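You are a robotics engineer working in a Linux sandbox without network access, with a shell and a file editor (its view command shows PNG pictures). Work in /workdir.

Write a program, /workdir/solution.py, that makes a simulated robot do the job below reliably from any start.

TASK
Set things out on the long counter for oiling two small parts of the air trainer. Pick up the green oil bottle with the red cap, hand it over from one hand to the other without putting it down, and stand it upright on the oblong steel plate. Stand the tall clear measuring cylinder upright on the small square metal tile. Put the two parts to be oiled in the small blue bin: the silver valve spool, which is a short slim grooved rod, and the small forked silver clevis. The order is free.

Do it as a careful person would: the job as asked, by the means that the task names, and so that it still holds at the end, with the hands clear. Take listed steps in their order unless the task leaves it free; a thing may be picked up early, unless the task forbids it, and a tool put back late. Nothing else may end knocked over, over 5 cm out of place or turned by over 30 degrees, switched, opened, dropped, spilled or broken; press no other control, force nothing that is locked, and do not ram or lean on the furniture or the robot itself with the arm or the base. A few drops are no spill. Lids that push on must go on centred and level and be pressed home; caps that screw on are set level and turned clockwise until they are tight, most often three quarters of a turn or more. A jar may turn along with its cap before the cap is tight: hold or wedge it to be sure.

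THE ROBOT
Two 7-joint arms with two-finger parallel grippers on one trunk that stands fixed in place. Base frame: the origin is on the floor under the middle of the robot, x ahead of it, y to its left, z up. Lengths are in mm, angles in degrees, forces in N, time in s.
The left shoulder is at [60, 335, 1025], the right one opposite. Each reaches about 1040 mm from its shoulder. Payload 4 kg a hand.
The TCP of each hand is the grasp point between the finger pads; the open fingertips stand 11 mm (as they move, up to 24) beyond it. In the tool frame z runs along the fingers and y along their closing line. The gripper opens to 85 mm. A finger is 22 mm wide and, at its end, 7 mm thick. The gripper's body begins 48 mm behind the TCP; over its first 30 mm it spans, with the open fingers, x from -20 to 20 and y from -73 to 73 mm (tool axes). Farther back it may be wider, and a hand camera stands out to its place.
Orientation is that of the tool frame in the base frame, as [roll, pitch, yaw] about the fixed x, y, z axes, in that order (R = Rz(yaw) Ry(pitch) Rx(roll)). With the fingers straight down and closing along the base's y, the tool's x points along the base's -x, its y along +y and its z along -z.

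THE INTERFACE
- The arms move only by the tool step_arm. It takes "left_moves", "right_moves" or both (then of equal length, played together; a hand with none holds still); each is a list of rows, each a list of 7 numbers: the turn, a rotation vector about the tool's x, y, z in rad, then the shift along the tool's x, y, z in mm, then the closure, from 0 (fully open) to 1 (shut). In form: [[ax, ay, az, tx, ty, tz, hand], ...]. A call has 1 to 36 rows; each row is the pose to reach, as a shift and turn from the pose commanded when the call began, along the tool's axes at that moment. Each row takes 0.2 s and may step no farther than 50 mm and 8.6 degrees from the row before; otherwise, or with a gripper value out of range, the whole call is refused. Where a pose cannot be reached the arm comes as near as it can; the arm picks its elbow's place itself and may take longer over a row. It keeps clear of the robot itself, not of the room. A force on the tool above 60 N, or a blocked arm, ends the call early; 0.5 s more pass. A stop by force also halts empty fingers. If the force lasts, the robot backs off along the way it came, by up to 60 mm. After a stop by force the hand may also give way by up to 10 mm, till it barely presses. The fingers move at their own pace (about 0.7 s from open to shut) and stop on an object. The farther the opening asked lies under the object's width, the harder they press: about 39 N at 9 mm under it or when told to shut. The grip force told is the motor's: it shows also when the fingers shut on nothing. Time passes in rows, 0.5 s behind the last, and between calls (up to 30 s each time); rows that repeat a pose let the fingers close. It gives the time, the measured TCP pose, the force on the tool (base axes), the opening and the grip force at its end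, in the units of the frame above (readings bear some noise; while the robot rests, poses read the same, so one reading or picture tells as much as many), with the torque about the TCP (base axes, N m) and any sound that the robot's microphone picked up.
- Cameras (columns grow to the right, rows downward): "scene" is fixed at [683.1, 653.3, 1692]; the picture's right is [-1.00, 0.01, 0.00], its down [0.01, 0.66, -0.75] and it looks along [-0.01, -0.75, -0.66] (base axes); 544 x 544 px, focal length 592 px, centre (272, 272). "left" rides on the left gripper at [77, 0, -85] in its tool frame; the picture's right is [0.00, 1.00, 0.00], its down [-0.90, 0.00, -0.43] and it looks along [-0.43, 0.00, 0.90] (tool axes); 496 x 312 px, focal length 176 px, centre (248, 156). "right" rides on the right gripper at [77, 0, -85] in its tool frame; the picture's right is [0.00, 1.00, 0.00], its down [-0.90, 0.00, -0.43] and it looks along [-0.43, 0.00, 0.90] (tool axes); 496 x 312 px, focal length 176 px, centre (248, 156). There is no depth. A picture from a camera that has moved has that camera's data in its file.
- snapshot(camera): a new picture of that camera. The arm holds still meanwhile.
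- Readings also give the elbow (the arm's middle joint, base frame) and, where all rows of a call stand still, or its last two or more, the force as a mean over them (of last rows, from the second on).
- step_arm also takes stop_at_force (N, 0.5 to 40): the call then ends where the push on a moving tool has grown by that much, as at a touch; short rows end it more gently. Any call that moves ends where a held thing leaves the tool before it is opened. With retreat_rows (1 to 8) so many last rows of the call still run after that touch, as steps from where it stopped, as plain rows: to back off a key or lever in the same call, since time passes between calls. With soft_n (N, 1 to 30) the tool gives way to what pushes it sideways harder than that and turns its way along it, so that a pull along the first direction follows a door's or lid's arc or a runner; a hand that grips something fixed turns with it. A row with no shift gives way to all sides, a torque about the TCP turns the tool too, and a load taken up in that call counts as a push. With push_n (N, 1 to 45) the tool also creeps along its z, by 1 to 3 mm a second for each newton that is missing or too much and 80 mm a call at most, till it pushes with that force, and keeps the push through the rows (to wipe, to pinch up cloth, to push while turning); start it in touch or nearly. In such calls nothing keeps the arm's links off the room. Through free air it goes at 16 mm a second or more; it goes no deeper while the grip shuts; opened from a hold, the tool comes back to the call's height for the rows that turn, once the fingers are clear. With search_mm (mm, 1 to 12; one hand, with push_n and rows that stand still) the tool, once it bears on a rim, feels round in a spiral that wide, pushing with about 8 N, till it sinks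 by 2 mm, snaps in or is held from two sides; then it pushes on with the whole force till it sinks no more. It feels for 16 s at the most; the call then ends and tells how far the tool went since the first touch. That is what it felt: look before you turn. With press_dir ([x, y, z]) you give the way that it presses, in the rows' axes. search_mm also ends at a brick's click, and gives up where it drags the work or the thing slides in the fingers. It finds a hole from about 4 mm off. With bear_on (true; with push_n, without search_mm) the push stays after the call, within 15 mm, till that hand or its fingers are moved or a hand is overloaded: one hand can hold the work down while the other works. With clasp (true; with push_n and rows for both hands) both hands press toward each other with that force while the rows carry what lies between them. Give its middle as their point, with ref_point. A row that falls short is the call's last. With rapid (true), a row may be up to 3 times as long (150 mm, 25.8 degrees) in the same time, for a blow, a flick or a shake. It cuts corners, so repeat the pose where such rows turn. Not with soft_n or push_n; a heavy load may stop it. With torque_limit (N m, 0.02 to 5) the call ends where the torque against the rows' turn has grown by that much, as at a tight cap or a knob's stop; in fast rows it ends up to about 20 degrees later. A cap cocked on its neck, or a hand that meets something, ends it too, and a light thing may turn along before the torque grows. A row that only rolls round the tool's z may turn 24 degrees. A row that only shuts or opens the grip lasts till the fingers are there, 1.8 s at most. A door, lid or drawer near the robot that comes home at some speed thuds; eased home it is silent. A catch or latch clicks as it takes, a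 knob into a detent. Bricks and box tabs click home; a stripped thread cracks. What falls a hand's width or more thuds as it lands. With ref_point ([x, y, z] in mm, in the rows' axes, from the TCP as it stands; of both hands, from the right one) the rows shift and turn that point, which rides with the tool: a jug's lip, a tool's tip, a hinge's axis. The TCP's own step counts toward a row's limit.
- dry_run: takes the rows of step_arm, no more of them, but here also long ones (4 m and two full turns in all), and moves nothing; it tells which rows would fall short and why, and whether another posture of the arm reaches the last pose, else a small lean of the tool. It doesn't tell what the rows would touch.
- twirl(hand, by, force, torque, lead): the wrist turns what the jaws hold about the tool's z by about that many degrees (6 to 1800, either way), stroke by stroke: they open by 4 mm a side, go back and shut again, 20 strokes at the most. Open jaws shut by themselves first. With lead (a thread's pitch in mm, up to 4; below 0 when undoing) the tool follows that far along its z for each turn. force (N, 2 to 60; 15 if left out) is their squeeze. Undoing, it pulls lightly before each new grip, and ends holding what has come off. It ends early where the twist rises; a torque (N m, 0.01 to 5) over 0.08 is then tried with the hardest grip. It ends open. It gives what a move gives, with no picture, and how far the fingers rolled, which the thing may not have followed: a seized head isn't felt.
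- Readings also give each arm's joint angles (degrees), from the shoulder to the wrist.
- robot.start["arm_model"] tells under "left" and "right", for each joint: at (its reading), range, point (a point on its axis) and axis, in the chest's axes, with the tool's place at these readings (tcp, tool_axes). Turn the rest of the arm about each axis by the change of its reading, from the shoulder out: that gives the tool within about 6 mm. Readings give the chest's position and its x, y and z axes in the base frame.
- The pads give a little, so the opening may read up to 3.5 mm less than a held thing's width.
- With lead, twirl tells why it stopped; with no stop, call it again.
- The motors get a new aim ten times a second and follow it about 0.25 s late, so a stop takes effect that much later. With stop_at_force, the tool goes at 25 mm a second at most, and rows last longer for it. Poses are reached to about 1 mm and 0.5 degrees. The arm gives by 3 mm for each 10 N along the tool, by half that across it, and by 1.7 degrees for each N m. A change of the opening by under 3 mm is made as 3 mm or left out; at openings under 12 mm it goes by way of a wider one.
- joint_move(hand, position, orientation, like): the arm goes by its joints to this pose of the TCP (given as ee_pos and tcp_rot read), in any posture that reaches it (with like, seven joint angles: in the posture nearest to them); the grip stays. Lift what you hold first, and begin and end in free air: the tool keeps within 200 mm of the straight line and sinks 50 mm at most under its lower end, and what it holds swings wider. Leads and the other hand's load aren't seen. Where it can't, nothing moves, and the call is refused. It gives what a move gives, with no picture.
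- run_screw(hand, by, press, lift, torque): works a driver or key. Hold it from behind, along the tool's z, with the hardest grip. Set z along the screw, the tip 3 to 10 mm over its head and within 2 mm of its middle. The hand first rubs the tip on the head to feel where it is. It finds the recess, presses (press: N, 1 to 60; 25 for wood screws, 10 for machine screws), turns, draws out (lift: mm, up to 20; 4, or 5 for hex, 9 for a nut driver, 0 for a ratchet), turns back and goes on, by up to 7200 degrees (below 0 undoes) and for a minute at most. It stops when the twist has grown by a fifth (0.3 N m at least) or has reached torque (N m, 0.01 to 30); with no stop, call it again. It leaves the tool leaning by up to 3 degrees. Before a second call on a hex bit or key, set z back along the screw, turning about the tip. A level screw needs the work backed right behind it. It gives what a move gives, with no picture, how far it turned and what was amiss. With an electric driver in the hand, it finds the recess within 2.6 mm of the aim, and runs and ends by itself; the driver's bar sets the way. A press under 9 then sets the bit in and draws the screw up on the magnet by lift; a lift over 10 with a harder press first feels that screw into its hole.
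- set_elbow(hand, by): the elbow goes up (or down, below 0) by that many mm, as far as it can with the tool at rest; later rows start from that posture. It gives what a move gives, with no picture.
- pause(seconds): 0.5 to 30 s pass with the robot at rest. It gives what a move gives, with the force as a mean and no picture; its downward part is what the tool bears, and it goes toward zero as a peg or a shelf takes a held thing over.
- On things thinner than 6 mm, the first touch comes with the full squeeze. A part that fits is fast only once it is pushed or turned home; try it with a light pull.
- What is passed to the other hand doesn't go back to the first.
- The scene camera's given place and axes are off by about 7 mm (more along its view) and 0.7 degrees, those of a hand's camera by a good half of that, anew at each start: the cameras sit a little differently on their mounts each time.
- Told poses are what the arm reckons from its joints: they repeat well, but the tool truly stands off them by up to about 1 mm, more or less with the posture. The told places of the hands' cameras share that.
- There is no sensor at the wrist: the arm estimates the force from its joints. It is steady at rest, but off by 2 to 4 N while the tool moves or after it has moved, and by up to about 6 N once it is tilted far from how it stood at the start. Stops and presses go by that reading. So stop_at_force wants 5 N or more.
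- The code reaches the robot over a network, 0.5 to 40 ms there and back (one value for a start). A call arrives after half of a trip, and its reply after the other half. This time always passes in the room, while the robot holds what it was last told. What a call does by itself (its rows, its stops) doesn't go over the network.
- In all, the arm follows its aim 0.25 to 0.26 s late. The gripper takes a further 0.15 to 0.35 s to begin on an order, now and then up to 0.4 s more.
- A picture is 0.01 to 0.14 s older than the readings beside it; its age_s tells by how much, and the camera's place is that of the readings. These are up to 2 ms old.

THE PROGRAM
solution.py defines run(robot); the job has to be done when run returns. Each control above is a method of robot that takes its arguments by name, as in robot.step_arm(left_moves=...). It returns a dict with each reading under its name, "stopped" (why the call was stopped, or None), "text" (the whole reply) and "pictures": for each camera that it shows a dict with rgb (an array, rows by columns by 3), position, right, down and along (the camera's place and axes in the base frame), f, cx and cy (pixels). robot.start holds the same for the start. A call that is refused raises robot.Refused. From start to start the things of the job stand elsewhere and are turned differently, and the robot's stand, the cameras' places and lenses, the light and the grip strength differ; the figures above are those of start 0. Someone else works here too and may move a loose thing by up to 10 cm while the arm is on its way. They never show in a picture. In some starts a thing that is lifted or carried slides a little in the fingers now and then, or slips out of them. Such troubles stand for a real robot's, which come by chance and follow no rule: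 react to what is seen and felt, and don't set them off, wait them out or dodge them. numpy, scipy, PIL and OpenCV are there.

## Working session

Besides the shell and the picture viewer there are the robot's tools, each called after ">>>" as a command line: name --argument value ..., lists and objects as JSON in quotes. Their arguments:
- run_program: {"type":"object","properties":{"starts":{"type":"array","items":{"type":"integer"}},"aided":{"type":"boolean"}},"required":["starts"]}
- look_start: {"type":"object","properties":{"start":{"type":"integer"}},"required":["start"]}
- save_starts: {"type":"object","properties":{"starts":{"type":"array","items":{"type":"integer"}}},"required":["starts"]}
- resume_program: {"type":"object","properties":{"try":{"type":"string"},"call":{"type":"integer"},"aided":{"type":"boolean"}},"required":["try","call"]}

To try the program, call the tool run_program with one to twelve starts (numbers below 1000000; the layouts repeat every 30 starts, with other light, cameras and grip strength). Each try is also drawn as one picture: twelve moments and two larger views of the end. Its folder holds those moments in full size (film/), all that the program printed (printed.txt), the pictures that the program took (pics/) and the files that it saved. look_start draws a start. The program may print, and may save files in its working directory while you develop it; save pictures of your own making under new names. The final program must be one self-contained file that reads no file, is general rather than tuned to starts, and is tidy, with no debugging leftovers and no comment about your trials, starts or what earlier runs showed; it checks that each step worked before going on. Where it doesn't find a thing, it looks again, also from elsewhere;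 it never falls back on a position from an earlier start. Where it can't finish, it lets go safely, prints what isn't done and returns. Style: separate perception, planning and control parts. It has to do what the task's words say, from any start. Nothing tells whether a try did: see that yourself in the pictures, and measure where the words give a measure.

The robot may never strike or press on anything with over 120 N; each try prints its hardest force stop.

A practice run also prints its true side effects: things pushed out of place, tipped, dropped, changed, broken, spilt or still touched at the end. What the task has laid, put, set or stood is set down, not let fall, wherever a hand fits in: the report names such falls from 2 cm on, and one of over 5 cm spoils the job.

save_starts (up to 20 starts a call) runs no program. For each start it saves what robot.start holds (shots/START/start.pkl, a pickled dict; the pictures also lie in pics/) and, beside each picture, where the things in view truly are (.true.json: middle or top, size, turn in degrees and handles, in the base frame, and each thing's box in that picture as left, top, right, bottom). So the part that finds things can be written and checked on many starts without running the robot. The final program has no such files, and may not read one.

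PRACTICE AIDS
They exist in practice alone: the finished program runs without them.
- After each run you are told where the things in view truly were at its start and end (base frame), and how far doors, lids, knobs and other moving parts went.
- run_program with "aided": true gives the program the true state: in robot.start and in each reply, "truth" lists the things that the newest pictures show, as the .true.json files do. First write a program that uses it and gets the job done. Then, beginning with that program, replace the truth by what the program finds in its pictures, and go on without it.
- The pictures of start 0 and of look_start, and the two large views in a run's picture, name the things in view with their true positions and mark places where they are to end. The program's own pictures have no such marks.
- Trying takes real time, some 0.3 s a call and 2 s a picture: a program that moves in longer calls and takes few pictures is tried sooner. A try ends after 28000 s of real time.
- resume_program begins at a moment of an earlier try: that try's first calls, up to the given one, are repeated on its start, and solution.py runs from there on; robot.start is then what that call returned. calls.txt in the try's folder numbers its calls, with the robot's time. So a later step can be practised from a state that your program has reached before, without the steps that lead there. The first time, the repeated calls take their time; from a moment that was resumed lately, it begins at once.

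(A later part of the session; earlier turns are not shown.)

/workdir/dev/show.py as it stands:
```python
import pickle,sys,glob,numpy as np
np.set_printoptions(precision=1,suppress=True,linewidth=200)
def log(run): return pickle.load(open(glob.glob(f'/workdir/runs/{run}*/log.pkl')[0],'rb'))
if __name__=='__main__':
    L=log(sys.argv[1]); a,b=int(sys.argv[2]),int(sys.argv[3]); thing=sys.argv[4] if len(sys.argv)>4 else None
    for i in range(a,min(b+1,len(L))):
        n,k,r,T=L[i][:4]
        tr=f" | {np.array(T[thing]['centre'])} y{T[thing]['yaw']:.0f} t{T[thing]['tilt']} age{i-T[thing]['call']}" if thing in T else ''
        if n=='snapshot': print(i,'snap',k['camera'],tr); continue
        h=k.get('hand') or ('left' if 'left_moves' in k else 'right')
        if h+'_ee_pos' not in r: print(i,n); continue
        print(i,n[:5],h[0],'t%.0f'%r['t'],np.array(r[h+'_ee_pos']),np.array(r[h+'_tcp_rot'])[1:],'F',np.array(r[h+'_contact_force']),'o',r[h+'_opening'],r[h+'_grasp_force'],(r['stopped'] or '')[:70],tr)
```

```bash
cd /workdir/dev; cat parts/00_head.py parts/10_perception.py
```

```text
"""Sets out the oil bottle, the measuring cylinder, the valve spool and the clevis.

Lengths are in mm and angles in degrees, in the base frame. A hand's pose is
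[x, y, z, heading, pitch]: the fingers point along the heading, pitched below
the horizontal, and their closing line is level.
"""

from collections import namedtuple
from contextlib import suppress
from dataclasses import dataclass, replace
from functools import cached_property
from itertools import combinations, permutations, product

import cv2
import numpy as np
from scipy.optimize import least_squares
from scipy.sparse.csgraph import dijkstra
from scipy.spatial.transform import Rotation

# --------------------------------------------------------------------------
# The things and the robot
# --------------------------------------------------------------------------

COUNTER = 900.0
WORK_AREA = ((404, 1080), (-780, 440))
TRAINER_FRONT = 580.0
TRAINER_GAP = 92.0
BIN_FLOOR = 3.0
BIN_INSIDE = 52.5
FULL_OPENING = 85.0
HANDS = ("left", "right")
OTHER = {"left": "right", "right": "left"}
UP = np.array([0.0, 0.0, 1.0])

SIZES = {  # in the order in which they are looked for, the plainest first
    "bottle": (68, 68, 170),
    "bin": (120, 120, 50),
    "valve": (52, 36, 36),
    "supply": (126, 80, 75),
    "plate": (140, 70, 12),
    "tile": (64, 64, 9),
    "clevis": (51, 20, 20),
    "spool": (70, 16, 16),
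    "cylinder": (50, 50, 170),
}
PROFILES = {  # (height, radius) of the two vessels
    "bottle": ((0, 34), (136, 34), (153, 14.3), (170, 14.3)),
    "cylinder": ((0, 22.7), (170, 25)),
}
PARTS = ("clevis", "spool")
WEIGHTS = {"bottle": 4.5, "cylinder": 1.5, "clevis": 1.0, "spool": 1.0}
GOALS = {"bottle": "plate", "cylinder": "tile", "clevis": "bin", "spool": "bin"}
SUPPORTS = {name: ("supply", "bin", "plate", "tile") for name in PARTS} | {name: ("plate", "tile") for name in PROFILES}


def level(heading):
    """The horizontal unit vector of a heading."""
    h = np.radians(heading)
    return np.stack([np.cos(h), np.sin(h), np.zeros_like(h)], -1)


def heading_of(vector):
    return np.degrees(np.arctan2(vector[..., 1], vector[..., 0]))


def wrap(angle, period=360.0):
    return (angle + period / 2) % period - period / 2


def length(vectors):
    return np.linalg.norm(vectors, axis=-1)


def unit(vectors):
    return vectors / np.maximum(length(vectors), 1e-9)[..., None]


def grid(*ranges):
    return np.stack(np.meshgrid(*ranges, indexing="ij"), -1)


def turn_about(axis, degrees):
    k = np.cross(np.eye(3), axis)
    angle = np.radians(degrees)[..., None, None]
    return np.eye(3) + np.sin(angle) * k + (1 - np.cos(angle)) * (k @ k)


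def tool_axes(heading, pitch):
    """The tool's axes as columns, with the camera on the upper side."""
    p = np.radians(pitch)[..., None]
    x = level(heading) * np.sin(p) + UP * np.cos(p)
    z = level(heading) * np.cos(p) - UP * np.sin(p)
    return np.stack([x, np.cross(z, x), z], -1)


def pose_of(position, axes):
    angles = heading_of(axes[..., 1]) + 90, np.degrees(np.arctan2(-axes[..., 2, 2], axes[..., 2, 0]))
    return np.concatenate([position, np.stack([wrap(angles[0]), angles[1]], -1)], -1)


def pose_change(start, goal):
    return np.concatenate([(goal - start)[..., :3], wrap((goal - start)[..., 3:])], -1)


def radius_at(name, height):
    return np.interp(height, *zip(*PROFILES[name]))


@dataclass
class Thing:
    """A thing by its middle and its long axis.

    A vessel's axis points to its top; that of a part that stands on end lies across it.
    """

    name: str
    centre: np.ndarray
    axis: np.ndarray
    on_end: bool = False

    @property
    def yaw(self):
        return heading_of(self.axis)

    @property
    def standing(self):
        return self.name in PROFILES and self.axis[2] > 0.7

    @property
    def lying(self):
        return self.name in PROFILES and not self.standing

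    @property
    def size(self):
        size = np.array(SIZES[self.name], float)
        return size[::-1] if self.lying or self.on_end else size

    @property
    def foot(self):
        return self.centre[2] - self.size[2] / 2

    @property
    def top(self):
        return self.centre[2] + self.size[2] / 2

    @property
    def seat(self):
        """The height at which other things rest on it or in it."""
        return self.foot + BIN_FLOOR if self.name == "bin" else self.top

    def gap_to(self, places):
        """How far places lie outside its outline, seen from above."""
        offsets = (places - self.centre) @ turn_about(UP, self.yaw)
        if self.standing:
            return length(offsets[..., :2]) - self.size[0] / 2
        outside = abs(offsets[..., :2]) - self.size[:2] / 2
        return length(np.maximum(outside, 0)) + np.minimum(outside.max(-1), 0)


def upright(name, place, surface):
    """A vessel standing at a place on a surface of the given height."""
    return Thing(name, np.array([place[0], place[1], surface + SIZES[name][2] / 2]), UP)


def come_to_rest(thing, surface):
    """A thing as it rests on a surface once it is let go."""
    axis = UP if thing.name in PROFILES else level(thing.yaw)
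    return replace(upright(thing.name, thing.centre, surface), axis=axis)


def support_of(thing, things):
    for name in SUPPORTS.get(thing.name, ()):
        if name in things and things[name].gap_to(thing.centre) < 0 and abs(things[name].seat - thing.foot) < 5:
            return name
    return "counter"


def trainer_side(things):
    """The trainer stands to the left of the supply box."""
    return things["supply"].centre[1] + TRAINER_GAP if "supply" in things else 300.0


# --------------------------------------------------------------------------
# Perception: pictures and the cameras' true places
# --------------------------------------------------------------------------

CAMERAS = ("scene", *HANDS)
MOUNT_SPREAD = np.array([(7, 7, 12, 0.7, 0.7, 0.7)] + [(4, 4, 4, 0.4, 0.4, 0.4)] * 2)
OPPONENT_COLOURS = np.float32([(1, 1, 1), (1.5, 0, -1.5), (-0.75, 1.5, -0.75)]) / 3
MAP_STEP = 2.0
PATCH = 22


def blur(image, sigma):
    return cv2.GaussianBlur(image, (0, 0), sigma)


def sample(image, columns, rows):
    """The image's values at tables of pixels; zero outside it."""
    return cv2.remap(image, np.float32(columns), np.float32(rows), cv2.INTER_LINEAR)


class View:
    """A picture with its camera and the robot's balls at that time."""

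    def __init__(self, camera, picture, balls):
        self.camera = camera
        self.rgb = np.float32(picture["rgb"])
        self.f = float(picture["f"])
        self.middle = np.float32([picture["cx"], picture["cy"]]) - 0.5
        self.told = np.array(picture["position"]), np.array([picture[k] for k in ("right", "down", "along")]).T
        self.position, self.axes = self.told
        self.balls = balls
        self.edge_maps = {}

    def remount(self, error):
        """Corrects the told place by a shift and a turn in the camera's own axes."""
        position, axes = self.told
        self.position = position + axes @ error[:3]
        self.axes = axes @ Rotation.from_rotvec(np.radians(error[3:])).as_matrix()

    def pixels(self, x, y, z):
        """Columns and rows of points in the camera's axes; those behind it fall outside the picture."""
        scale = self.f / np.maximum(z, 1e-3)
        return np.clip(x * scale + self.middle[0], -5000, 5000), np.clip(y * scale + self.middle[1], -5000, 5000)

    def project(self, points):
        """Columns, rows and depths of points in the base frame."""
        x, y, z = np.moveaxis((points - self.position) @ self.axes, -1, 0)
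        return *self.pixels(x, y, z), z

    def on_counter(self, columns, rows):
        rays = np.stack([columns - self.middle[0], rows - self.middle[1], 0 * rows + self.f], -1) @ self.axes.T
        return self.position + rays * (COUNTER - self.position[2]) / rays[..., 2:]

    def cover(self, groups):
        """The pixels that lie within or just round the hull of any group of points."""
        mask = np.zeros(self.rgb.shape[:2], np.uint8)
        for points in groups:
            columns, rows, depth = self.project(points)
            if (depth > 2).sum() > 2:
                corners = np.int32(np.stack([columns, rows], -1)[depth > 2].round())
                cv2.fillConvexPoly(mask, cv2.convexHull(corners), 1)
        return cv2.dilate(mask, cv2.getStructuringElement(cv2.MORPH_ELLIPSE, (7, 7))) > 0

    @cached_property
    def free(self):
        """The pixels that the robot leaves free."""
        rays = self.balls[:, :3] - self.position
        side = unit(np.cross(rays, self.axes[:, 0] + 1e-3))
        rings = level(np.arange(0, 360, 30))[:, :2] @ np.stack([side, np.cross(unit(rays), side)], 1)
        rings = self.balls[:, None, :3] + 1.05 * self.balls[:, None, 3:] * rings
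        ahead = (self.project(rings)[2].min(1) > 2) & (length(rays) > 1.5 * self.balls[:, 3])
        return np.pad(~self.cover(rings[ahead])[2:-2, 2:-2], 2)

    @cached_property
    def grey(self):
        return np.log(self.rgb.mean(-1) + 8)

    @cached_property
    def tints(self):
        """For red, green and blue, how plainly each pixel has that colour."""
        image = np.log(blur(self.rgb, 0.7) + 12)
        pale = self.free & (np.ptp(image, axis=-1) < 0.35)
        image -= np.median(image[pale], 0) if pale.any() else 0
        others = np.stack([np.roll(image, shift, -1) for shift in (1, 2)])
        lead = image - 0.75 * others.max(0) - 0.25 * others.min(0)
        return np.clip((lead - 0.1) / 0.15, 0, 1)

    def edges(self, scale):
        """Each pixel's edge as a vector of twice its angle, and how busy it is there from 0 to 1."""
        if scale not in self.edge_maps:
            image = np.log(self.rgb + 20) @ OPPONENT_COLOURS.T
            dy, dx = np.gradient(blur(image, 0.6 * scale) - blur(image, 3.5 * scale), axis=(0, 1))
            some = self.free[::3, ::3] | (self.free.mean() < 0.01)
            noise = np.median((dx * dx + dy * dy)[::3, ::3][some], 0)
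            gain = 1 / (noise + 0.2 * noise[0] + 1e-8)
            energy, plus, cross = (dx * dx + dy * dy) @ gain, (dx * dx - dy * dy) @ gain, 2 * dx * dy @ gain
            usual = np.median(energy[::3, ::3][some]) + 1e-6
            around = 0.4 * energy + 0.8 * blur(energy, 1.5 * scale) + 1.5 * usual
            near = blur(energy, 0.8 * scale)
            self.edge_maps[scale] = np.dstack([plus / around, cross / around]), near / (near + 12 * usual)
        return self.edge_maps[scale]


def grain_map(view, places):
    """The counter's fine grain at a grid of places, and where the view shows it."""
    *pixels, depth = view.project(places)
    grey = sample(view.grey, *pixels)
    shown = (sample(np.float32(view.free), *pixels) > 0.99) & (depth < 3.2 * view.f)
    grain = blur(grey, 0.9) - blur(grey, 3.0)
    usual = np.median(abs(grain[shown])) if shown.any() else 1.0
    return grain * shown * (blur(grain * grain, 2.0) < (4 * usual) ** 2), shown


def grain_matches(first, second, places, reach):
    """Pairs of places at which two maps show the same patch of grain."""
    both = cv2.blur(np.float32(first[1] & second[1]), (2 * PATCH, 2 * PATCH))
    edge = PATCH + reach
    for i, j in product(*(range(edge, count - edge, PATCH + 12) for count in both.shape)):
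        if both[i, j] < 0.85:
            continue
        fits = cv2.matchTemplate(second[0][i - edge:i + edge, j - edge:j + edge],
                                 first[0][i - PATCH:i + PATCH, j - PATCH:j + PATCH], cv2.TM_CCORR_NORMED)
        u, v = np.unravel_index(fits.argmax(), fits.shape)
        if fits[u, v] > 0.35 and 0 < min(u, v) and max(u, v) < 2 * reach:
            lines = fits[u - 1:u + 2, v], fits[u, v - 1:v + 2]
            du, dv = ((c - a) / (4 * b - 2 * a - 2 * c + 1e-9) for a, b, c in lines)
            yield places[i, j], places[i, j] + MAP_STEP * np.array([u + du - reach, v + dv - reach, 0])


def calibrate(views):
    """The errors of the cameras' mounts that make all views agree about the counter's grain."""
    places = grid(*(np.arange(*span, MAP_STEP) for span in WORK_AREA), [COUNTER])[:, :, 0]

    def remount(scaled):
        errors = dict(zip(CAMERAS, scaled.reshape(-1, 6) * MOUNT_SPREAD))
        for view in views:
            view.remount(errors[view.camera])
        return errors

    def misfit(scaled):
        remount(scaled)
        return np.concatenate([scaled] + [(a.on_counter(*p) - b.on_counter(*q)).ravel() for a, p, b, q in pairs])

    scaled = np.zeros(MOUNT_SPREAD.size)
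    for reach, tolerance in ((16, 4.0), (4, 1.0)):
        remount(scaled)
        pairs = []
        for (a, first), (b, second) in combinations([(view, grain_map(view, places)) for view in views], 2):
            found = np.array(list(grain_matches(first, second, places, reach)))
            if len(found):
                pairs.append((a, a.project(found[:, 0])[:2], b, b.project(found[:, 1])[:2]))
        scaled = least_squares(misfit, scaled, loss="cauchy", f_scale=tolerance).x
    return remount(scaled)


# --------------------------------------------------------------------------
# Perception: the things' outlines
# --------------------------------------------------------------------------

HALO = 14.0


def halo_round(long, wide):
    """Points a little way off a rectangle."""
    ring = level(np.arange(0, 360, 22.5))
    return (ring / abs(ring).max(-1, keepdims=True) * (long / 2, wide / 2, 0) + HALO * ring).T


def square(half):
    corners = half * np.array([(1, 1), (-1, 1), (-1, -1), (1, -1)])
    return list(zip(corners, np.roll(corners, 1, 0)))


class Block:
    """The edges of a box that lies level, with more lines (from, to) on its top."""

    faces_the_eye = False

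    def __init__(self, size, spacing, lines=()):
        half = np.array(size) / 2
        edges = [(np.array([*a, half[2]]), np.array([*b, half[2]]), UP, UP) for a, b in lines]
        for (i, j, k), s, t in product(((0, 1, 2), (1, 2, 0), (2, 0, 1)), (-1, 1), (-1, 1)):
            along, first, second = np.eye(3)[[i, j, k]] * np.array([[1], [s], [t]])
            if size[i] > 15:
                edges.append((half * (first + second - along), half * (first + second + along), first, second))
        marks = []
        for a, b, first, second in edges:
            count = max(2, round(length(b - a) / spacing))
            marks += [(a + (b - a) * (n + 0.5) / count, (b - a) / count, first, second) for n in range(count)]
        self.points, self.steps, *self.faces = np.float32(marks).transpose(1, 2, 0)
        self.core = (grid(np.linspace(-0.7, 0.7, 4), (-0.6, 0.6), [0.6]).reshape(-1, 3) * half).T
        self.halo = halo_round(*np.maximum(size[:2], size[2]))

    def outline(self, eyes):
        """For eyes in the shape's axes: points on its edges, their steps along them, and which are seen."""
        first, second = (eyes @ face > (self.points * face).sum(0) for face in self.faces)
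        return self.points, self.steps, first | second


class Round:
    """The edges of a turned shape: sides (height, radius, height, radius), rings (height, radius, facing).

    Its core are places (height, offset from the axis) that lie well within its outline.
    """

    faces_the_eye = True

    def __init__(self, height, spacing, sides, rings, core):
        marks = []
        for (h0, r0, h1, r1), side in product(sides, (-1, 1)):
            count = max(2, round(np.hypot(h1 - h0, r1 - r0) / spacing))
            marks += [(h0 + (h1 - h0) * share - height / 2, r0 + (r1 - r0) * share,
                       (h1 - h0) / count, (r1 - r0) / count, side) for share in (np.arange(count) + 0.5) / count]
        self.sides = np.float32(marks).T
        marks = []
        for h, r, facing in rings:
            count = max(12, round(2 * np.pi * r / spacing))
            marks += [(h - height / 2, r, 2 * np.pi * (n + 0.5) / count, 2 * np.pi * r / count, facing)
                      for n in range(count)]
        self.rings = np.float32(marks).T
        self.core = np.array([(h - height / 2, offset, 0) for h, offset in core]).T
        self.halo = halo_round(height, 2 * rings[0][1])

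    def outline(self, eyes):
        """For eyes in the shape's axes: points on its edges, their steps along them, and which are seen."""
        rise, distance = eyes[:, :1], eyes[:, 2:] + 1e-3
        h, r, dh, dr, side = self.sides
        c = np.clip((r + dr / dh * (rise - h)) / distance, -1, 1)
        s = side * np.sqrt(1 - c * c)
        sides = h, r * s, r * c, dh, dr * s, dr * c, abs(c) < 1
        h, r, angle, step, facing = self.rings
        c, s = np.cos(angle), np.sin(angle)
        rings = h, r * s, r * c, 0 * h, step * c, -step * s, (distance * c > r) | (facing * (rise - h) > 0)
        marks = np.concatenate([np.stack(np.broadcast_arrays(*part), 1) for part in (sides, rings)], 2)
        return marks[:, :3], marks[:, 3:6], marks[:, 6] > 0


SHAPES = {
    "bottle": Round(170, 10, [(3, 34, 136, 34), (136, 34, 152, 15.5), (153, 14.3, 169, 14.3)],
                    [(2, 33.7, -1), (45, 34.4, 0), (92, 34.4, 0), (136, 34, 1), (153, 14.3, 0), (169.5, 13.4, 1)],
                    [*product((12, 30, 146, 163), (-9, 9)), *product((102, 118, 134), (-27, -12, 12, 27))]),
    "cylinder": Round(170, 7, [(3, 22.8, 170, 24.8)], [(1.5, 23, 1), (170.3, 24.7, 1)],
                      product(range(25, 150, 20), [0])),
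    "spool": Round(70, 4, [(0, 8, 17, 8), (17, 4.5, 28, 4.5), (28, 8, 42, 8), (42, 4.5, 53, 4.5), (53, 8, 70, 8)],
                   [(0, 8, -1), (17, 8, 1), (28, 8, -1), (42, 8, 1), (53, 8, -1), (70, 8, 1)],
                   product(range(4, 70, 9), [0])),
    "clevis": Block((50, 20, 20), 5, [((-4, -5.5), (25, -5.5)), ((-4, 5.5), (25, 5.5)), ((-4, -5.5), (-4, 5.5))]),
    "plate": Block((140, 70, 12), 12),
    "tile": Block((62, 62, 9), 6),
    "bin": Block((117, 117, 50), 16, square(BIN_INSIDE)),
    "supply": Block((122, 76, 75), 14),
    "valve": Block((52, 36, 36), 9),
}
CLEVIS_ON_END = Block((20, 20, 50), 5, [((-10, -5.5), (10, -5.5)), ((-10, 5.5), (10, 5.5))])
TINTS = {"valve": [0], "bottle": [0, 1], "bin": [2]}
PERIODS = {"bottle": 360, "cylinder": 360, "clevis": 360, "tile": 90, "bin": 90}


def shape_of(thing):
    return CLEVIS_ON_END if thing.on_end else SHAPES[thing.name]


def frames_of(shape, centres, axes, view):
    """A shape's axes (as columns) at each pose; a round one turns its z toward the camera."""
    across = unit(np.cross(view.position - centres if shape.faces_the_eye else UP, axes))
    return np.stack([axes, across, np.cross(axes, across)], -1)


def outline_points(thing, view):
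    shape = shape_of(thing)
    frame = frames_of(shape, thing.centre, thing.axis, view)
    points = shape.outline(((view.position - thing.centre) @ frame)[None])[0]
    return thing.centre + (frame @ points.reshape(3, -1)).T
```

```bash
cd /workdir/dev; cat parts/15_search.py parts/17_world.py; cat parts/90_truth.py
```

```text
# --------------------------------------------------------------------------
# Perception: finding things
# --------------------------------------------------------------------------

SHORT_OUTLINE = 60.0
CANDIDATES = 8
BATCH = 600
SHORTLISTS = dict.fromkeys(SIZES, 1500) | dict.fromkeys(("supply", "plate", "tile"), 9000)
SURE = {"bottle": 0.28, "bin": 0.3, "valve": 0.2, "supply": 0.3, "plate": 0.35, "tile": 0.28,
        "spool": 0.15, "clevis": 0.3, "cylinder": 0.17}


@dataclass
class Fit:
    """A pose of a thing, how well it matches, and how many pixels of its outline are in view."""

    thing: Thing = None
    score: float = 0.0
    shown: float = 0.0

    def __bool__(self):
        return self.thing is not None

    @property
    def sure(self):
        return bool(self) and self.score > SURE[self.thing.name]

    @property
    def weight(self):
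        """The score, marked down where few pixels speak for it."""
        return self.score * self.shown / (self.shown + 5 * SHORT_OUTLINE)


def mouth_of(box):
    """The inner corners of the bin's rim."""
    return box.centre + (box.top - box.centre[2]) * UP + 1.35 * BIN_INSIDE * level(box.yaw + np.arange(45, 360, 90))


class Matcher:
    """Rates poses of one thing on a support by how well its outline and its colour show in some views."""

    def __init__(self, guess, views, things, support):
        self.guess, self.shape, self.views, self.support = guess, shape_of(guess), views, support
        self.name = name = guess.name
        self.fine, self.coarse = [], []
        hiding = [thing for other, thing in things.items()
                  if other not in (name, support) and not (other == "cylinder" and name == "tile")]
        for view in views:
            free = np.float32(view.free & ~view.cover(outline_points(thing, view) for thing in hiding))
            if support == "bin":
                free *= view.cover([mouth_of(things["bin"])])
            fault = 1 - view.tints[..., TINTS[name]].max(-1) if name in TINTS else view.tints.max(-1)
            pixels_per_mm = view.f / length(guess.centre - view.position)
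            scale = 1 if pixels_per_mm < 0.75 else 2 if pixels_per_mm < 1.6 else 4
            for maps, (edges, stir) in ((self.fine, view.edges(max(scale // 2, 1))), (self.coarse, view.edges(scale))):
                maps.append([np.dstack([edges * free[..., None], free]), np.dstack([fault * free, stir * free, free])])
            self.coarse[-1][0] = blur(self.coarse[-1][0], 1.3 * scale)

    def evidence(self, view, edges, looks, centres, axes):
        """For each pose: edges found on the outline, its length in view, and the looks within and round it."""
        frames = frames_of(self.shape, centres, axes, view)
        turn, shift = np.float32(view.axes.T @ frames), np.float32((centres - view.position) @ view.axes)[..., None]
        points, steps, seen = self.shape.outline(-(shift * turn).sum(1))
        x, y, z = (turn @ points + shift).transpose(1, 0, 2)
        dx, dy, dz = (turn @ steps).transpose(1, 0, 2)
        z = np.maximum(z, 1e-3)
        dx, dy = (dx - x * dz / z) * view.f / z, (dy - y * dz / z) * view.f / z
        plus, cross, free = sample(edges, *view.pixels(x, y, z)).transpose(2, 0, 1)
        squared = dx * dx + dy * dy + 1e-9
        weight = seen * np.minimum(np.sqrt(squared), 8)
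        found = (weight * (plus * (dy * dy - dx * dx) - 2 * cross * dx * dy) / squared).sum(1)
        shown = (weight * free).sum(1)
        trust = np.clip((shown / (weight.sum(1) + 1e-9) - 0.2) / 0.5, 0, 1)
        within, around = (sample(looks, *view.pixels(*(turn @ np.float32(marks) + shift).transpose(1, 0, 2))).sum(1)
                          for marks in (self.shape.core, self.shape.halo))
        return trust[:, None] * np.column_stack([found, shown, within, around])

    def cues(self, centres, axes, maps):
        """For each pose: the share of its outline that shows, its length, wrong colour, stir within and round it."""
        sums = np.zeros((len(centres), 8))
        for view, (edges, looks) in zip(self.views, maps):
            *pixels, depth = view.project(centres)
            reach = view.middle + 0.4 * max(SIZES[self.name]) * view.f / np.maximum(depth, 1)[:, None]
            rows = np.flatnonzero((abs(np.transpose(pixels) - view.middle) < reach).all(-1) & (depth > 1))
            for i in range(0, len(rows), BATCH):
                batch = rows[i:i + BATCH]
                sums[batch] += self.evidence(view, edges, looks, centres[batch], axes[batch])
        found, shown, fault, within, inner, _, around, outer = sums.T
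        fault = (fault + 0.5 * (self.name in TINTS)) / (inner + 0.5)
        within, around = (within + 0.1) / (inner + 0.5), (around + 0.1) / (outer + 0.5)
        return found / (shown + SHORT_OUTLINE), shown, fault, within, around

    def rate(self, centres, axes, maps):
        """Each pose's score, and the length of its outline that is in view."""
        scores, shown, fault, within, around = self.cues(centres, axes, maps)
        if self.support == "bin":
            return scores * (1 - fault ** 2) * np.clip(2 * within, 0, 1.3), shown
        if self.name in PARTS:
            return scores * (1 - around) * np.clip(2 * (within - around) + 0.3, 0.1, 2), shown
        if self.name in ("plate", "tile", "cylinder"):
            scores *= 1 - within
        return scores * (1 - fault ** 2), shown

    def fit(self, thing):
        scores, shown = self.rate(thing.centre[None], thing.axis[None], self.fine)
        return Fit(thing, scores[0], shown[0])

    def shown_within(self, distance, thing):
        """The length of a thing's outline in the views that were taken from within a distance."""
        return sum(self.evidence(view, *maps, thing.centre[None], thing.axis[None])[0, 1]
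                   for view, maps in zip(self.views, self.fine) if length(view.position - thing.centre) < distance)

    def occupied(self, thing):
        """Whether a small part's place is as busy as it is with the part there, even if its outline is faint."""
        return self.name in PARTS and self.cues(thing.centre[None], thing.axis[None], self.fine)[3][0] > 0.5

    def outlined(self, thing):
        """Whether a thing's outline shows plainly, however it looks within."""
        return self.cues(thing.centre[None], thing.axis[None], self.fine)[0][0] > 0.35

    def refine(self, centre, axis, shifts=np.eye(3)[:2]):
        """Climbs to the best pose nearby, shifting along two directions and turning about the vertical."""
        turn = np.degrees(5.0 / max(SIZES[self.name])) * (axis[2] < 0.9)
        moves = grid((0, -1, 1), (0, -1, 1), (0, -1, 1) if turn else (0,)).reshape(-1, 3)
        for maps, step in ((self.coarse, 1), (self.fine, 0.4), (self.fine, 0.15)):
            for _ in range(5):
                centres = centre + 2.5 * step * moves[:, :2] @ shifts
                axes = turn_about(UP, turn * step * moves[:, 2]) @ axis
                scores, shown = self.rate(centres, axes, maps)
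                best = scores.argmax()
                centre, axis = centres[best], axes[best]
                if best == 0:
                    break
        return Fit(replace(self.guess, centre=centre, axis=axis), scores[best], shown[best])

    def busiest(self, places):
        """The places round which most edges of the right colour lie."""
        total = 0
        for view, (_, looks) in zip(self.views, self.coarse):
            *pixels, depth = view.project(np.resize(places, (len(places) // 1000 + 1, 1000, 3)))
            spread = np.clip(0.3 * max(SIZES[self.name]) * view.f / max(np.median(depth), 300), 1, 15)
            fault, stir, free = looks.transpose(2, 0, 1)
            total += sample(blur(np.dstack([stir * (1 - fault), free]), spread), *pixels).reshape(-1, 2)
        return places[np.argsort(-(total[:, 0] / (total[:, 1] + 0.3))[:len(places)])[:SHORTLISTS[self.name]]]

    def search(self, places):
        """The best fits with the thing's middle near any of the places."""
        axes = UP[None]
        if not self.guess.standing:
            axes = level(np.arange(0, PERIODS.get(self.name, 180), np.degrees(13.0 / max(SIZES[self.name]))))
            places = self.busiest(places) if len(places) > SHORTLISTS[self.name] else places
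        scores = self.rate(np.repeat(places, len(axes), 0), np.tile(axes, (len(places), 1)), self.coarse)[0]
        scores = scores.reshape(len(places), -1)
        fits = []
        while len(fits) < CANDIDATES and scores.max() > 0.01:
            i, j = np.unravel_index(scores.argmax(), scores.shape)
            fits.append(self.refine(places[i], axes[j]))
            scores[length(places - places[i]) < 12] = 0
        return fits


def postures(name):
    """A thing as it usually rests, and then as it may have landed after a fall."""
    flat = Thing(name, np.zeros(3), level(0.0))
    if name in PROFILES:
        return [replace(flat, axis=UP), flat]
    return [flat, replace(flat, on_end=True)] if name == "clevis" else [flat]


def search(guess, views, things, reach=np.inf):
    """Fits of a thing in the posture of a guess, at all free places of the counter and of what it may rest on."""
    name, size = guess.name, guess.size
    step = 4.0 if max(size) < 100 or name == "cylinder" else 6.0
    area = grid(*(np.arange(*span, step) for span in WORK_AREA), [COUNTER]).reshape(-1, 3)
    if "supply" in things:
        area = area[(area[:, 0] < TRAINER_FRONT + 40) | (area[:, 1] < trainer_side(things))]
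    area = area[length((area - guess.centre)[:, :2]) < reach]
    gaps = {other: thing.gap_to(area) for other, thing in things.items() if other != name and thing.foot < COUNTER + 2}
    fits = []
    for support in ("counter", *(other for other in SUPPORTS.get(name, ()) if other in gaps and not guess.lying)):
        allowed = np.ones(len(area), bool)
        for other, gap in gaps.items():
            allowed &= gap < 0 if other == support else gap > 0.3 * min(size[:2]) * (support == "counter")
        if allowed.any():
            places = area[allowed]
            places[:, 2] = (things[support].seat if support in things else COUNTER) + size[2] / 2
            fits += Matcher(replace(guess, centre=places.mean(0)), views, things, support).search(places)
    return fits


# --------------------------------------------------------------------------
# Perception: keeping track of the things
# --------------------------------------------------------------------------

MOVED_AT_MOST = 135.0
WELL_SHOWN = 50.0
CLOSE_BY = 350.0
LEAST_SLIDE = 10.0
LEAST_PUSH = 6.0
SLIGHT_SHIFT = 3.5
BYSTANDERS = ("supply", "valve")


def clearly_better(new, old):
    """Whether a fit beats another; the farther off it is, the better it has to match."""
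    distance = min(length(new.thing.centre - old.thing.centre), 90)
    return new.score > (1.1 + distance / 100) * max(old.score, 0) + 0.02


def seen_in_hand(vessel, closing_line, views):
    """A held vessel as the views show it: it may have slid down between the pads."""
    def slid(fit):
        return (vessel.centre - fit.thing.centre) @ vessel.axis > LEAST_SLIDE

    matcher = Matcher(vessel, views, {}, None)
    shifts = np.array([vessel.axis, np.cross(vessel.axis, closing_line)])
    fits = [matcher.refine(vessel.centre - slide * vessel.axis, vessel.axis, shifts) for slide in range(0, 91, 6)]
    fit = max(fits, key=lambda fit: fit.score / (1.15 if slid(fit) else 1))
    return replace(vessel, centre=fit.thing.centre) if slid(fit) and fit.score > 0.6 * SURE[vessel.name] else vessel


class World:
    """What the pictures have shown of the things and of the cameras."""

    def __init__(self):
        self.mounts = {}
        self.things = {}
        self.gone = {}
        self.refuted = []

    def view(self, camera, picture, balls):
        view = View(camera, picture, balls)
        view.remount(self.mounts.get(camera, np.zeros(6)))
        return view

    def best_real(self, fits):
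        """The best fit, but rather not one at a place where a close look has shown nothing."""
        def refuted(thing):
            return any(ghost.name == thing.name and length(ghost.centre - thing.centre) < 15 for ghost in self.refuted)

        return max(fits, key=lambda fit: (fit.sure and not refuted(fit.thing), fit.weight), default=Fit())

    def find(self, names, views):
        """Searches the whole counter for things; the first views also tell how the cameras are mounted."""
        self.mounts = self.mounts or calibrate(views)
        for name in names:
            others = {other: thing for other, thing in self.things.items() if other != name}
            fit = Fit()
            for guess in postures(name):
                if fit.weight < 1.2 * SURE[name]:
                    fit = self.best_real([*search(guess, views, others), *filter(None, [fit])])
            if fit.sure:
                self.things[name] = fit.thing

    def follow(self, name, views, loads):
        """Keeps a thing where it was, unless the views show it better close by or plainly elsewhere."""
        thing, others = self.things[name], {**self.things, **loads}
        matcher = Matcher(thing, views, others, support_of(thing, self.things))
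        old, new = matcher.fit(thing), matcher.refine(thing.centre, thing.axis)
        occupied = matcher.occupied(thing)
        traces = new.score > 0.5 * SURE[name] or occupied or matcher.outlined(thing)
        self.gone[name] = old.shown > WELL_SHOWN and not traces
        close = matcher.shown_within(CLOSE_BY, new.thing) > 3 * WELL_SHOWN
        sharper = close and clearly_better(new, old) and name not in ("bin", *BYSTANDERS)
        pushed = name == "bin" and old.score < 0.7 * new.score and length(new.thing.centre - thing.centre) > LEAST_PUSH
        if new.sure and (sharper or pushed):
            self.things[name] = new.thing
        faint = new.score < (0.5 if occupied and not close else 1.3) * SURE[name]
        if old.shown > WELL_SHOWN and (faint or pushed):
            found = self.best_real(search(thing, views, others, MOVED_AT_MOST))
            needed = 2.0 if occupied else 0.75 if self.gone[name] else 1.1
            if found.score > needed * SURE[name] and clearly_better(found, new):
                self.things[name], self.gone[name] = found.thing, False

    def update(self, views, loads, heeded):
        """Follows all things; tells whether the heeded one has shifted at all, or another more than slightly."""
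        before = dict(self.things)
        for name in SIZES:
            if name in self.things:
                self.follow(name, views, loads)
        return any(length(self.things[name].centre - thing.centre) > SLIGHT_SHIFT * (name != heeded)
                   for name, thing in before.items())

    def forget(self, name):
        if name in self.things:
            self.refuted.append(self.things.pop(name))

    def confirm(self, name):
        """Forgets a thing if the last look has shown its place without it; tells whether it is still known."""
        if self.gone.get(name):
            self.forget(name)
        return name in self.things




# ---- development only: logs the calls and compares what the program believes with the truth
import pickle, sys, time, traceback, copy
np.set_printoptions(precision=1, suppress=True, linewidth=200)
NAMES={'air tool oil can':'bottle','steel slide plate':'plate','measuring cylinder':'cylinder','polished metal tile':'tile','valve spool':'spool','rod clevis':'clevis','parts bin':'bin','power supply box':'supply','valve body':'valve'}
TRUTH={}
RESUME={}
LOG=[]
LOOKS=[]
class Proxy:
    def __init__(s,r): s.r=r; s.start={**RESUME.get('start',{}),**r.start}; s.Refused=r.Refused; s.note(r.start); LOG.append(('start',{},s.start,dict(TRUTH)))
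    def note(s,rep):
        for t in rep.get('truth',[]):
            if t['name'] in NAMES and 'centre' in t: TRUTH[NAMES[t['name']]]={**t,'call':len(LOG)}
            if t['name']=='bin blue' and TRUTH.get('bin',{}).get('call')!=len(LOG): TRUTH['bin']={'centre':[t['top'][0],t['top'][1],t['top'][2]+22],'yaw':t['yaw'],'tilt':0,'call':len(LOG)}
    def __getattr__(s,n):
        def f(**k):
            try: rep=getattr(s.r,n)(**k)
            except s.Refused as e:
                print('  after',len(LOG)-1,n,'REFUSED',str(e)[:90],np.array(k.get('position',0)),np.array(k.get('like',0))); raise
            s.note(rep)
            LOG.append((n,k,{a:b for a,b in rep.items() if a not in('truth',)},dict(TRUTH)))
            if rep['stopped'] and 'as much as' not in rep['stopped']: print('  call',len(LOG)-1,n,rep['stopped'][:90])
            return rep
        return f
def plain(t): return (t.name,np.array(t.centre),np.array(t.axis),t.on_end)
_look=Job.look; _transfer=Job.transfer; _find=World.find; SAID={}
def compare(job,things):
    for n,t in things.items():
        T=TRUTH.get(n)
        if T and len(LOG)-T['call']<=3:
            d=t.centre-np.array(T['centre'])
            if n not in BYSTANDERS and length(d)>6 and length(d-SAID.get(n,0))>3: print('  call',len(LOG)-1,'WRONG',n,d,'tilt',T['tilt']); SAID[n]=d
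def look(s,*a):
    before={n:plain(t) for n,t in s.world.things.items()}; hb={h:(g.name,g.width,g.centre,g.axis,g.up) for h,g in s.body.held.items() if g}; old=dict(s.body.held)
    r=_look(s,*a)
    LOOKS.append(dict(call=len(LOG),before=before,held=hb,after={n:plain(t) for n,t in s.world.things.items()},held_after={h:(g.name,g.width,g.centre,g.axis,g.up) for h,g in s.body.held.items() if g},fits={},mounts=s.world.mounts))
    for n,t in s.world.things.items():
        if n in before and length(t.centre-before[n][1])>9: print('  call',len(LOG)-1,'moved',n,t.centre-before[n][1])
    for h,g in s.body.held.items():
        if g and length(g.centre-old[h].centre)>5: print('  call',len(LOG)-1,'slid',g.name,'to %.0f'%g.height)
    compare(s,{**s.world.things,**{g.name:s.body.load(h) for h,g in s.body.held.items() if g and g.name in PROFILES}})
    return r
def transfer(s,c):
    print(len(LOG)-1,c.grip.name,c.hand[0],'%.0f'%c.score,'aside' if c.aside else ''); return _transfer(s,c)
def find(s,names,views):
    _find(s,names,views)
    for n in names:
        if n not in s.things: print('  NOT FOUND',n)
        elif n in TRUTH and length(s.things[n].centre-TRUTH[n]['centre'])>7: print('  find WRONG',n,s.things[n].centre-TRUTH[n]['centre'])
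Job.look=look; Job.transfer=transfer; World.find=find
_do=Job.do
def do(s):
    if RESUME:
        s.laid=set(RESUME['laid']); s.keeper=RESUME['keeper']; s.world.mounts={k:np.array(v) for k,v in RESUME['mounts'].items()}
        s.world.things={n:Thing(n,np.array(c),np.array(a)) for n,(c,a) in RESUME['things'].items()}; s.body.closure={h:1-s.body.opening(h)/85 for h in HANDS}
        exec(RESUME['code'],{**globals(),'s':s})
    try: _do(s)
    except Exception: traceback.print_exc(file=sys.stdout); raise
Job.do=do
_run=run
def run(robot):
    t=time.process_time()
    try: _run(Proxy(robot))
    finally: pickle.dump(LOG,open('log.pkl','wb')); pickle.dump(LOOKS,open('looks.pkl','wb')); print('calls',len(LOG),'looks',len(LOOKS),'cpu %.0f'%(time.process_time()-t))
```

```bash
cd /workdir/dev; cat t_cal.py; cat data.py; cat looks.py; ls /workdir/runs/027_start115 | head; ls /workdir/runs/027_start115/pics | head -30; head -40 /workdir/runs/027_start115/calls.txt | cut -c1-200
```

```text
import show,sys,time,cv2,numpy as np,montage
from scipy.spatial.transform import Rotation as R
from scipy.optimize import least_squares
from itertools import combinations
RES=2.0
xs=np.arange(380,1150,RES);ys=np.arange(-850,500,RES)
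G=np.stack(np.broadcast_arrays(xs[:,None],ys[None,:],900.),-1)
def cam(p,e):
    A=np.array([p['right'],p['down'],p['along']]).T
    return np.array(p['position'])+A@e[:3],A@R.from_rotvec(np.radians(e[3:])).as_matrix()
def proj(p,e,X):
    c,A=cam(p,e); d=(X-c)@A
    return d[...,:2]/np.maximum(d[...,2:],1)*p['f']+[p['cx'],p['cy']],d[...,2]
def back(p,e,uv,z=900):
    c,A=cam(p,e); r=np.concatenate([(uv-[p['cx'],p['cy']])/p['f'],np.ones(uv.shape[:-1]+(1,))],-1)@A.T
    return c+r*((z-c[2])/r[...,2:])
def grain(p,name,e):
    g=np.log(p['rgb'].astype('f4').mean(-1)+8)
    uv,d=proj(p,e,G); uv=(uv-.5).astype('f4')
    o=cv2.remap(g,uv[...,0],uv[...,1],cv2.INTER_CUBIC,borderMode=cv2.BORDER_REPLICATE)
    h,w=g.shape
    ok=(uv[...,0]>2)&(uv[...,0]<w-3)&(uv[...,1]>2)&(uv[...,1]<(h-3 if name=='scene' else 180))&(d/p['f']<3.2)
    b=cv2.GaussianBlur(o,(0,0),0.9)-cv2.GaussianBlur(o,(0,0),3.0)
    s=np.median(abs(b[ok]))
    e2=cv2.GaussianBlur(b*b,(0,0),2)
    return (b/s*(e2<(4*s)**2)*ok).astype('f4'),ok,s
def matches(V,E,W=22,S=12):
    Gs=[grain(p,c,E[c]) for c,p in V]; out=[]
    for a,b in combinations(range(len(V)),2):
        both=cv2.boxFilter((Gs[a][1]&Gs[b][1]).astype('f4'),-1,(2*W,2*W))
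        P=[];Q=[];N=[];tried=0
        for i in range(W+S,len(xs)-W-S,W+8):
            for j in range(W+S,len(ys)-W-S,W+8):
                if both[i,j]<.85: continue
                tried+=1
                m=cv2.matchTemplate(Gs[b][0][i-W-S:i+W+S,j-W-S:j+W+S],Gs[a][0][i-W:i+W,j-W:j+W],cv2.TM_CCORR_NORMED)
                u,v=np.unravel_index(m.argmax(),m.shape)
                if m[u,v]<.3 or min(u,v)==0 or max(u,v)==2*S: continue
                du=.5*(m[u+1,v]-m[u-1,v])/(2*m[u,v]-m[u+1,v]-m[u-1,v]);dv=.5*(m[u,v+1]-m[u,v-1])/(2*m[u,v]-m[u,v+1]-m[u,v-1])
                P.append(G[i,j]);Q.append(G[i,j]+RES*np.array([u+du-S,v+dv-S,0]));N.append(m[u,v])
        if P: out.append((a,b,proj(V[a][1],E[V[a][0]],np.array(P))[0],proj(V[b][1],E[V[b][0]],np.array(Q))[0],np.array(N),tried))
    return out,Gs
def calib(V,verbose=False):
    names=['left','right','scene']; x=np.zeros(18); prior=np.array([4,4,4,.4,.4,.4]*2+[7,7,12,.7,.7,.7])
    for it in range(2):
        E=dict(zip(names,x.reshape(3,6))); M,Gs=matches(V,E,S=14 if it==0 else 4)
        def res(x):
            E=dict(zip(names,x.reshape(3,6)))
            return np.concatenate([(back(V[a][1],E[V[a][0]],p)-back(V[b][1],E[V[b][0]],q))[:,:2].ravel() for a,b,p,q,n,t in M]+[x/prior])
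        r0=res(x)
        for fs in (4,1): x=least_squares(res,x,loss='cauchy',f_scale=fs,x_scale=prior).x
        r=res(x)[:-18]
        if verbose: print(' it',it,'n',len(r)//2,'of',sum(m[5] for m in M),'ncc',np.median(np.concatenate([m[4] for m in M])).round(2),'med before %.2f after %.2f'%(np.median(abs(r0)),np.median(abs(r))),'inl %.2f'%np.mean(abs(r)<2),'scene n',sum(len(m[4]) for m in M if 'scene' in (V[m[0]][0],V[m[1]][0])))
    return dict(zip(names,x.reshape(3,6))),Gs
if __name__=='__main__':
  np.set_printoptions(precision=2,suppress=True,linewidth=200)
  for run in sys.argv[1:]:
    L=show.log(run); V=[(k['camera'],r['pictures'][k['camera']]) for n,k,r,T in L[:19] if n=='snapshot']
    t=time.time(); print(run); E,Gs=calib(V,True); print(' ',E['left'],E['right'],E['scene'],'%.1fs'%(time.time()-t))
import show,numpy as np,pickle,os
from scipy.spatial.transform import Rotation as R
def truth(S,T):
    return {n:S.Thing(n,np.array(t['centre'],float),S.UP if n in S.PROFILES and t['tilt']<60 else S.level(float(t['yaw']))) for n,t in T.items()}
def views(S,run,upto=None):
    """list of (call, View, truth, reading)"""
    L=show.log(run); st=L[0][2]; chest=np.array(st['chest position'])
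    arms={h:S.Arm(st['arm_model'][h],chest) for h in S.HANDS}; rd=st; out=[]
    for i,(n,k,r,T) in enumerate(L[:upto]):
        if 'left_ee_pos' in r: rd=r
        if n=='snapshot':
            balls=np.vstack([np.vstack(arms[h].balls(np.array(rd[h+'_joint angles']),rd[h+'_opening'])) for h in S.HANDS])
            out.append((i,S.View(k['camera'],r['pictures'][k['camera']],balls),T,rd))
    return out
def calibrated(S,run,n=9,upto=None):
    V=views(S,run,upto); f=f'/tmp/cal_{run}.pkl'
    if os.path.exists(f): E=pickle.load(open(f,'rb'))
    else: E=S.calibrate([v[1] for v in V[:n]]); pickle.dump(E,open(f,'wb'))
    for v in V: v[1].remount(E[v[1].camera]); v[1].__dict__.pop('free',None)
    return V,E
def draw(S,view,things,scale=2,base=None):
    import cv2
    im=(view.rgb if base is None else base).astype('u1').copy(); im[~view.free]=im[~view.free]//2+np.array([60,0,60],'u1')
    im=cv2.resize(im,None,fx=scale,fy=scale,interpolation=cv2.INTER_CUBIC)
    for t in things:
        sh=S.shape_of(t); fr=S.frames_of(sh,t.centre,t.axis,view); seen=sh.outline(((view.position-t.centre)@fr)[None])[2][0]
        c,r,d=view.project(S.outline_points(t,view)[seen])
        for u in zip(c,r):
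            x,y=((np.array(u)+.5)*scale-.5).round().astype(int)
            if 0<=x<im.shape[1] and 0<=y<im.shape[0]: cv2.circle(im,(int(x),int(y)),0 if scale<3 else 1,(255,255,0),-1)
    return im
"""replay of logged looks"""
import show,pickle,glob,numpy as np
from scipy.spatial.transform import Rotation as R
class Run:
    def __init__(s,S,run):
        s.S=S; s.name=run; s.dir=glob.glob(f'/workdir/runs/{run}')[0]; s.L=pickle.load(open(s.dir+'/log.pkl','rb')); s.looks=pickle.load(open(s.dir+'/looks.pkl','rb'))
        st=s.L[0][2]; s.arms={h:S.Arm(st['arm_model'][h],np.array(st['chest position'])) for h in S.HANDS}; s.mounts=s.looks[0]['mounts'] if s.looks else {}
    def reading(s,call):
        while 'left_ee_pos' not in s.L[call][2]: call-=1
        return s.L[call][2]
    def joints(s,call,h): return np.array(s.reading(call)[h+'_joint angles'])
    def tool(s,call,h):
        r=s.reading(call); return np.array(r[h+'_ee_pos']),R.from_euler('xyz',r[h+'_tcp_rot'],degrees=True).as_matrix()
    def balls(s,call,h,load=None): return np.vstack(s.arms[h].balls(s.joints(call,h),min(85,s.reading(call)[h+'_opening']),load))
    def view(s,call):
        n,k,r,T=s.L[call]; v=s.S.View(k['camera'],r['pictures'][k['camera']],np.vstack([s.balls(call,h) for h in s.S.HANDS])); v.remount(s.mounts.get(k['camera'],np.zeros(6))); return v
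    def views(s,look): return [s.view(c) for c in range(look['call']-3,look['call'])]
    def look_at(s,call): return [l for l in s.looks if l['call']-1<=call][-1]
    def things(s,look,key='before'): return {n:s.S.Thing(*t) for n,t in look[key].items()}
    def held(s,look,key='held'): return {h:s.S.Grip(*g) for h,g in look[key].items()}
    def truth(s,call,age=3):
        S=s.S; return {n:S.Thing(n,np.array(t['centre'],float),S.UP if n in S.PROFILES and t['tilt']<60 else S.level(float(t['yaw']))) for n,t in s.L[call][3].items() if call-t['call']<age}
calls.txt
film
film.png
log.pkl
looks.pkl
pics
printed.txt
solution.py
000_left.json
000_left.png
000_right.json
000_right.png
000_scene.json
000_scene.png
003_left.json
003_left.png
005_left.json
005_left.png
008_left.json
008_left.png
010_left.json
010_left.png
013_right.json
013_right.png
015_right.json
015_right.png
018_right.json
018_right.png
020_right.json
020_right.png
021_scene.json
021_scene.png
024_left.json
024_left.png
026_left.json
026_left.png
028_left.json
028_left.png
1 9.7 s joint_move
2 9.7 s snapshot
3 11.4 s joint_move
4 11.5 s snapshot
5 14.9 s joint_move
6 14.9 s snapshot
7 18.4 s joint_move
8 18.4 s snapshot
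9 25.5 s joint_move
10 25.5 s snapshot
11 27.6 s joint_move
12 27.6 s snapshot
13 31.2 s joint_move
14 31.2 s snapshot
15 34.4 s joint_move
16 34.4 s snapshot
17 34.4 s snapshot
18 67.1 s joint_move
19 67.2 s snapshot
20 69.6 s joint_move
21 69.6 s snapshot
22 71.8 s joint_move
23 71.8 s snapshot
24 75.1 s joint_move
25 77.3 s joint_move
26 77.3 s snapshot
27 81.8 s joint_move
28 81.8 s snapshot
29 83.7 s joint_move
30 83.7 s snapshot
31 86.0 s joint_move
32 86.0 s snapshot
33 89.9 s joint_move
34 89.9 s snapshot
35 89.9 s snapshot
36 120.1 s step_arm
37 121.0 s joint_move
38 121.0 s snapshot
39 121.0 s snapshot
40 121.0 s snapshot
```

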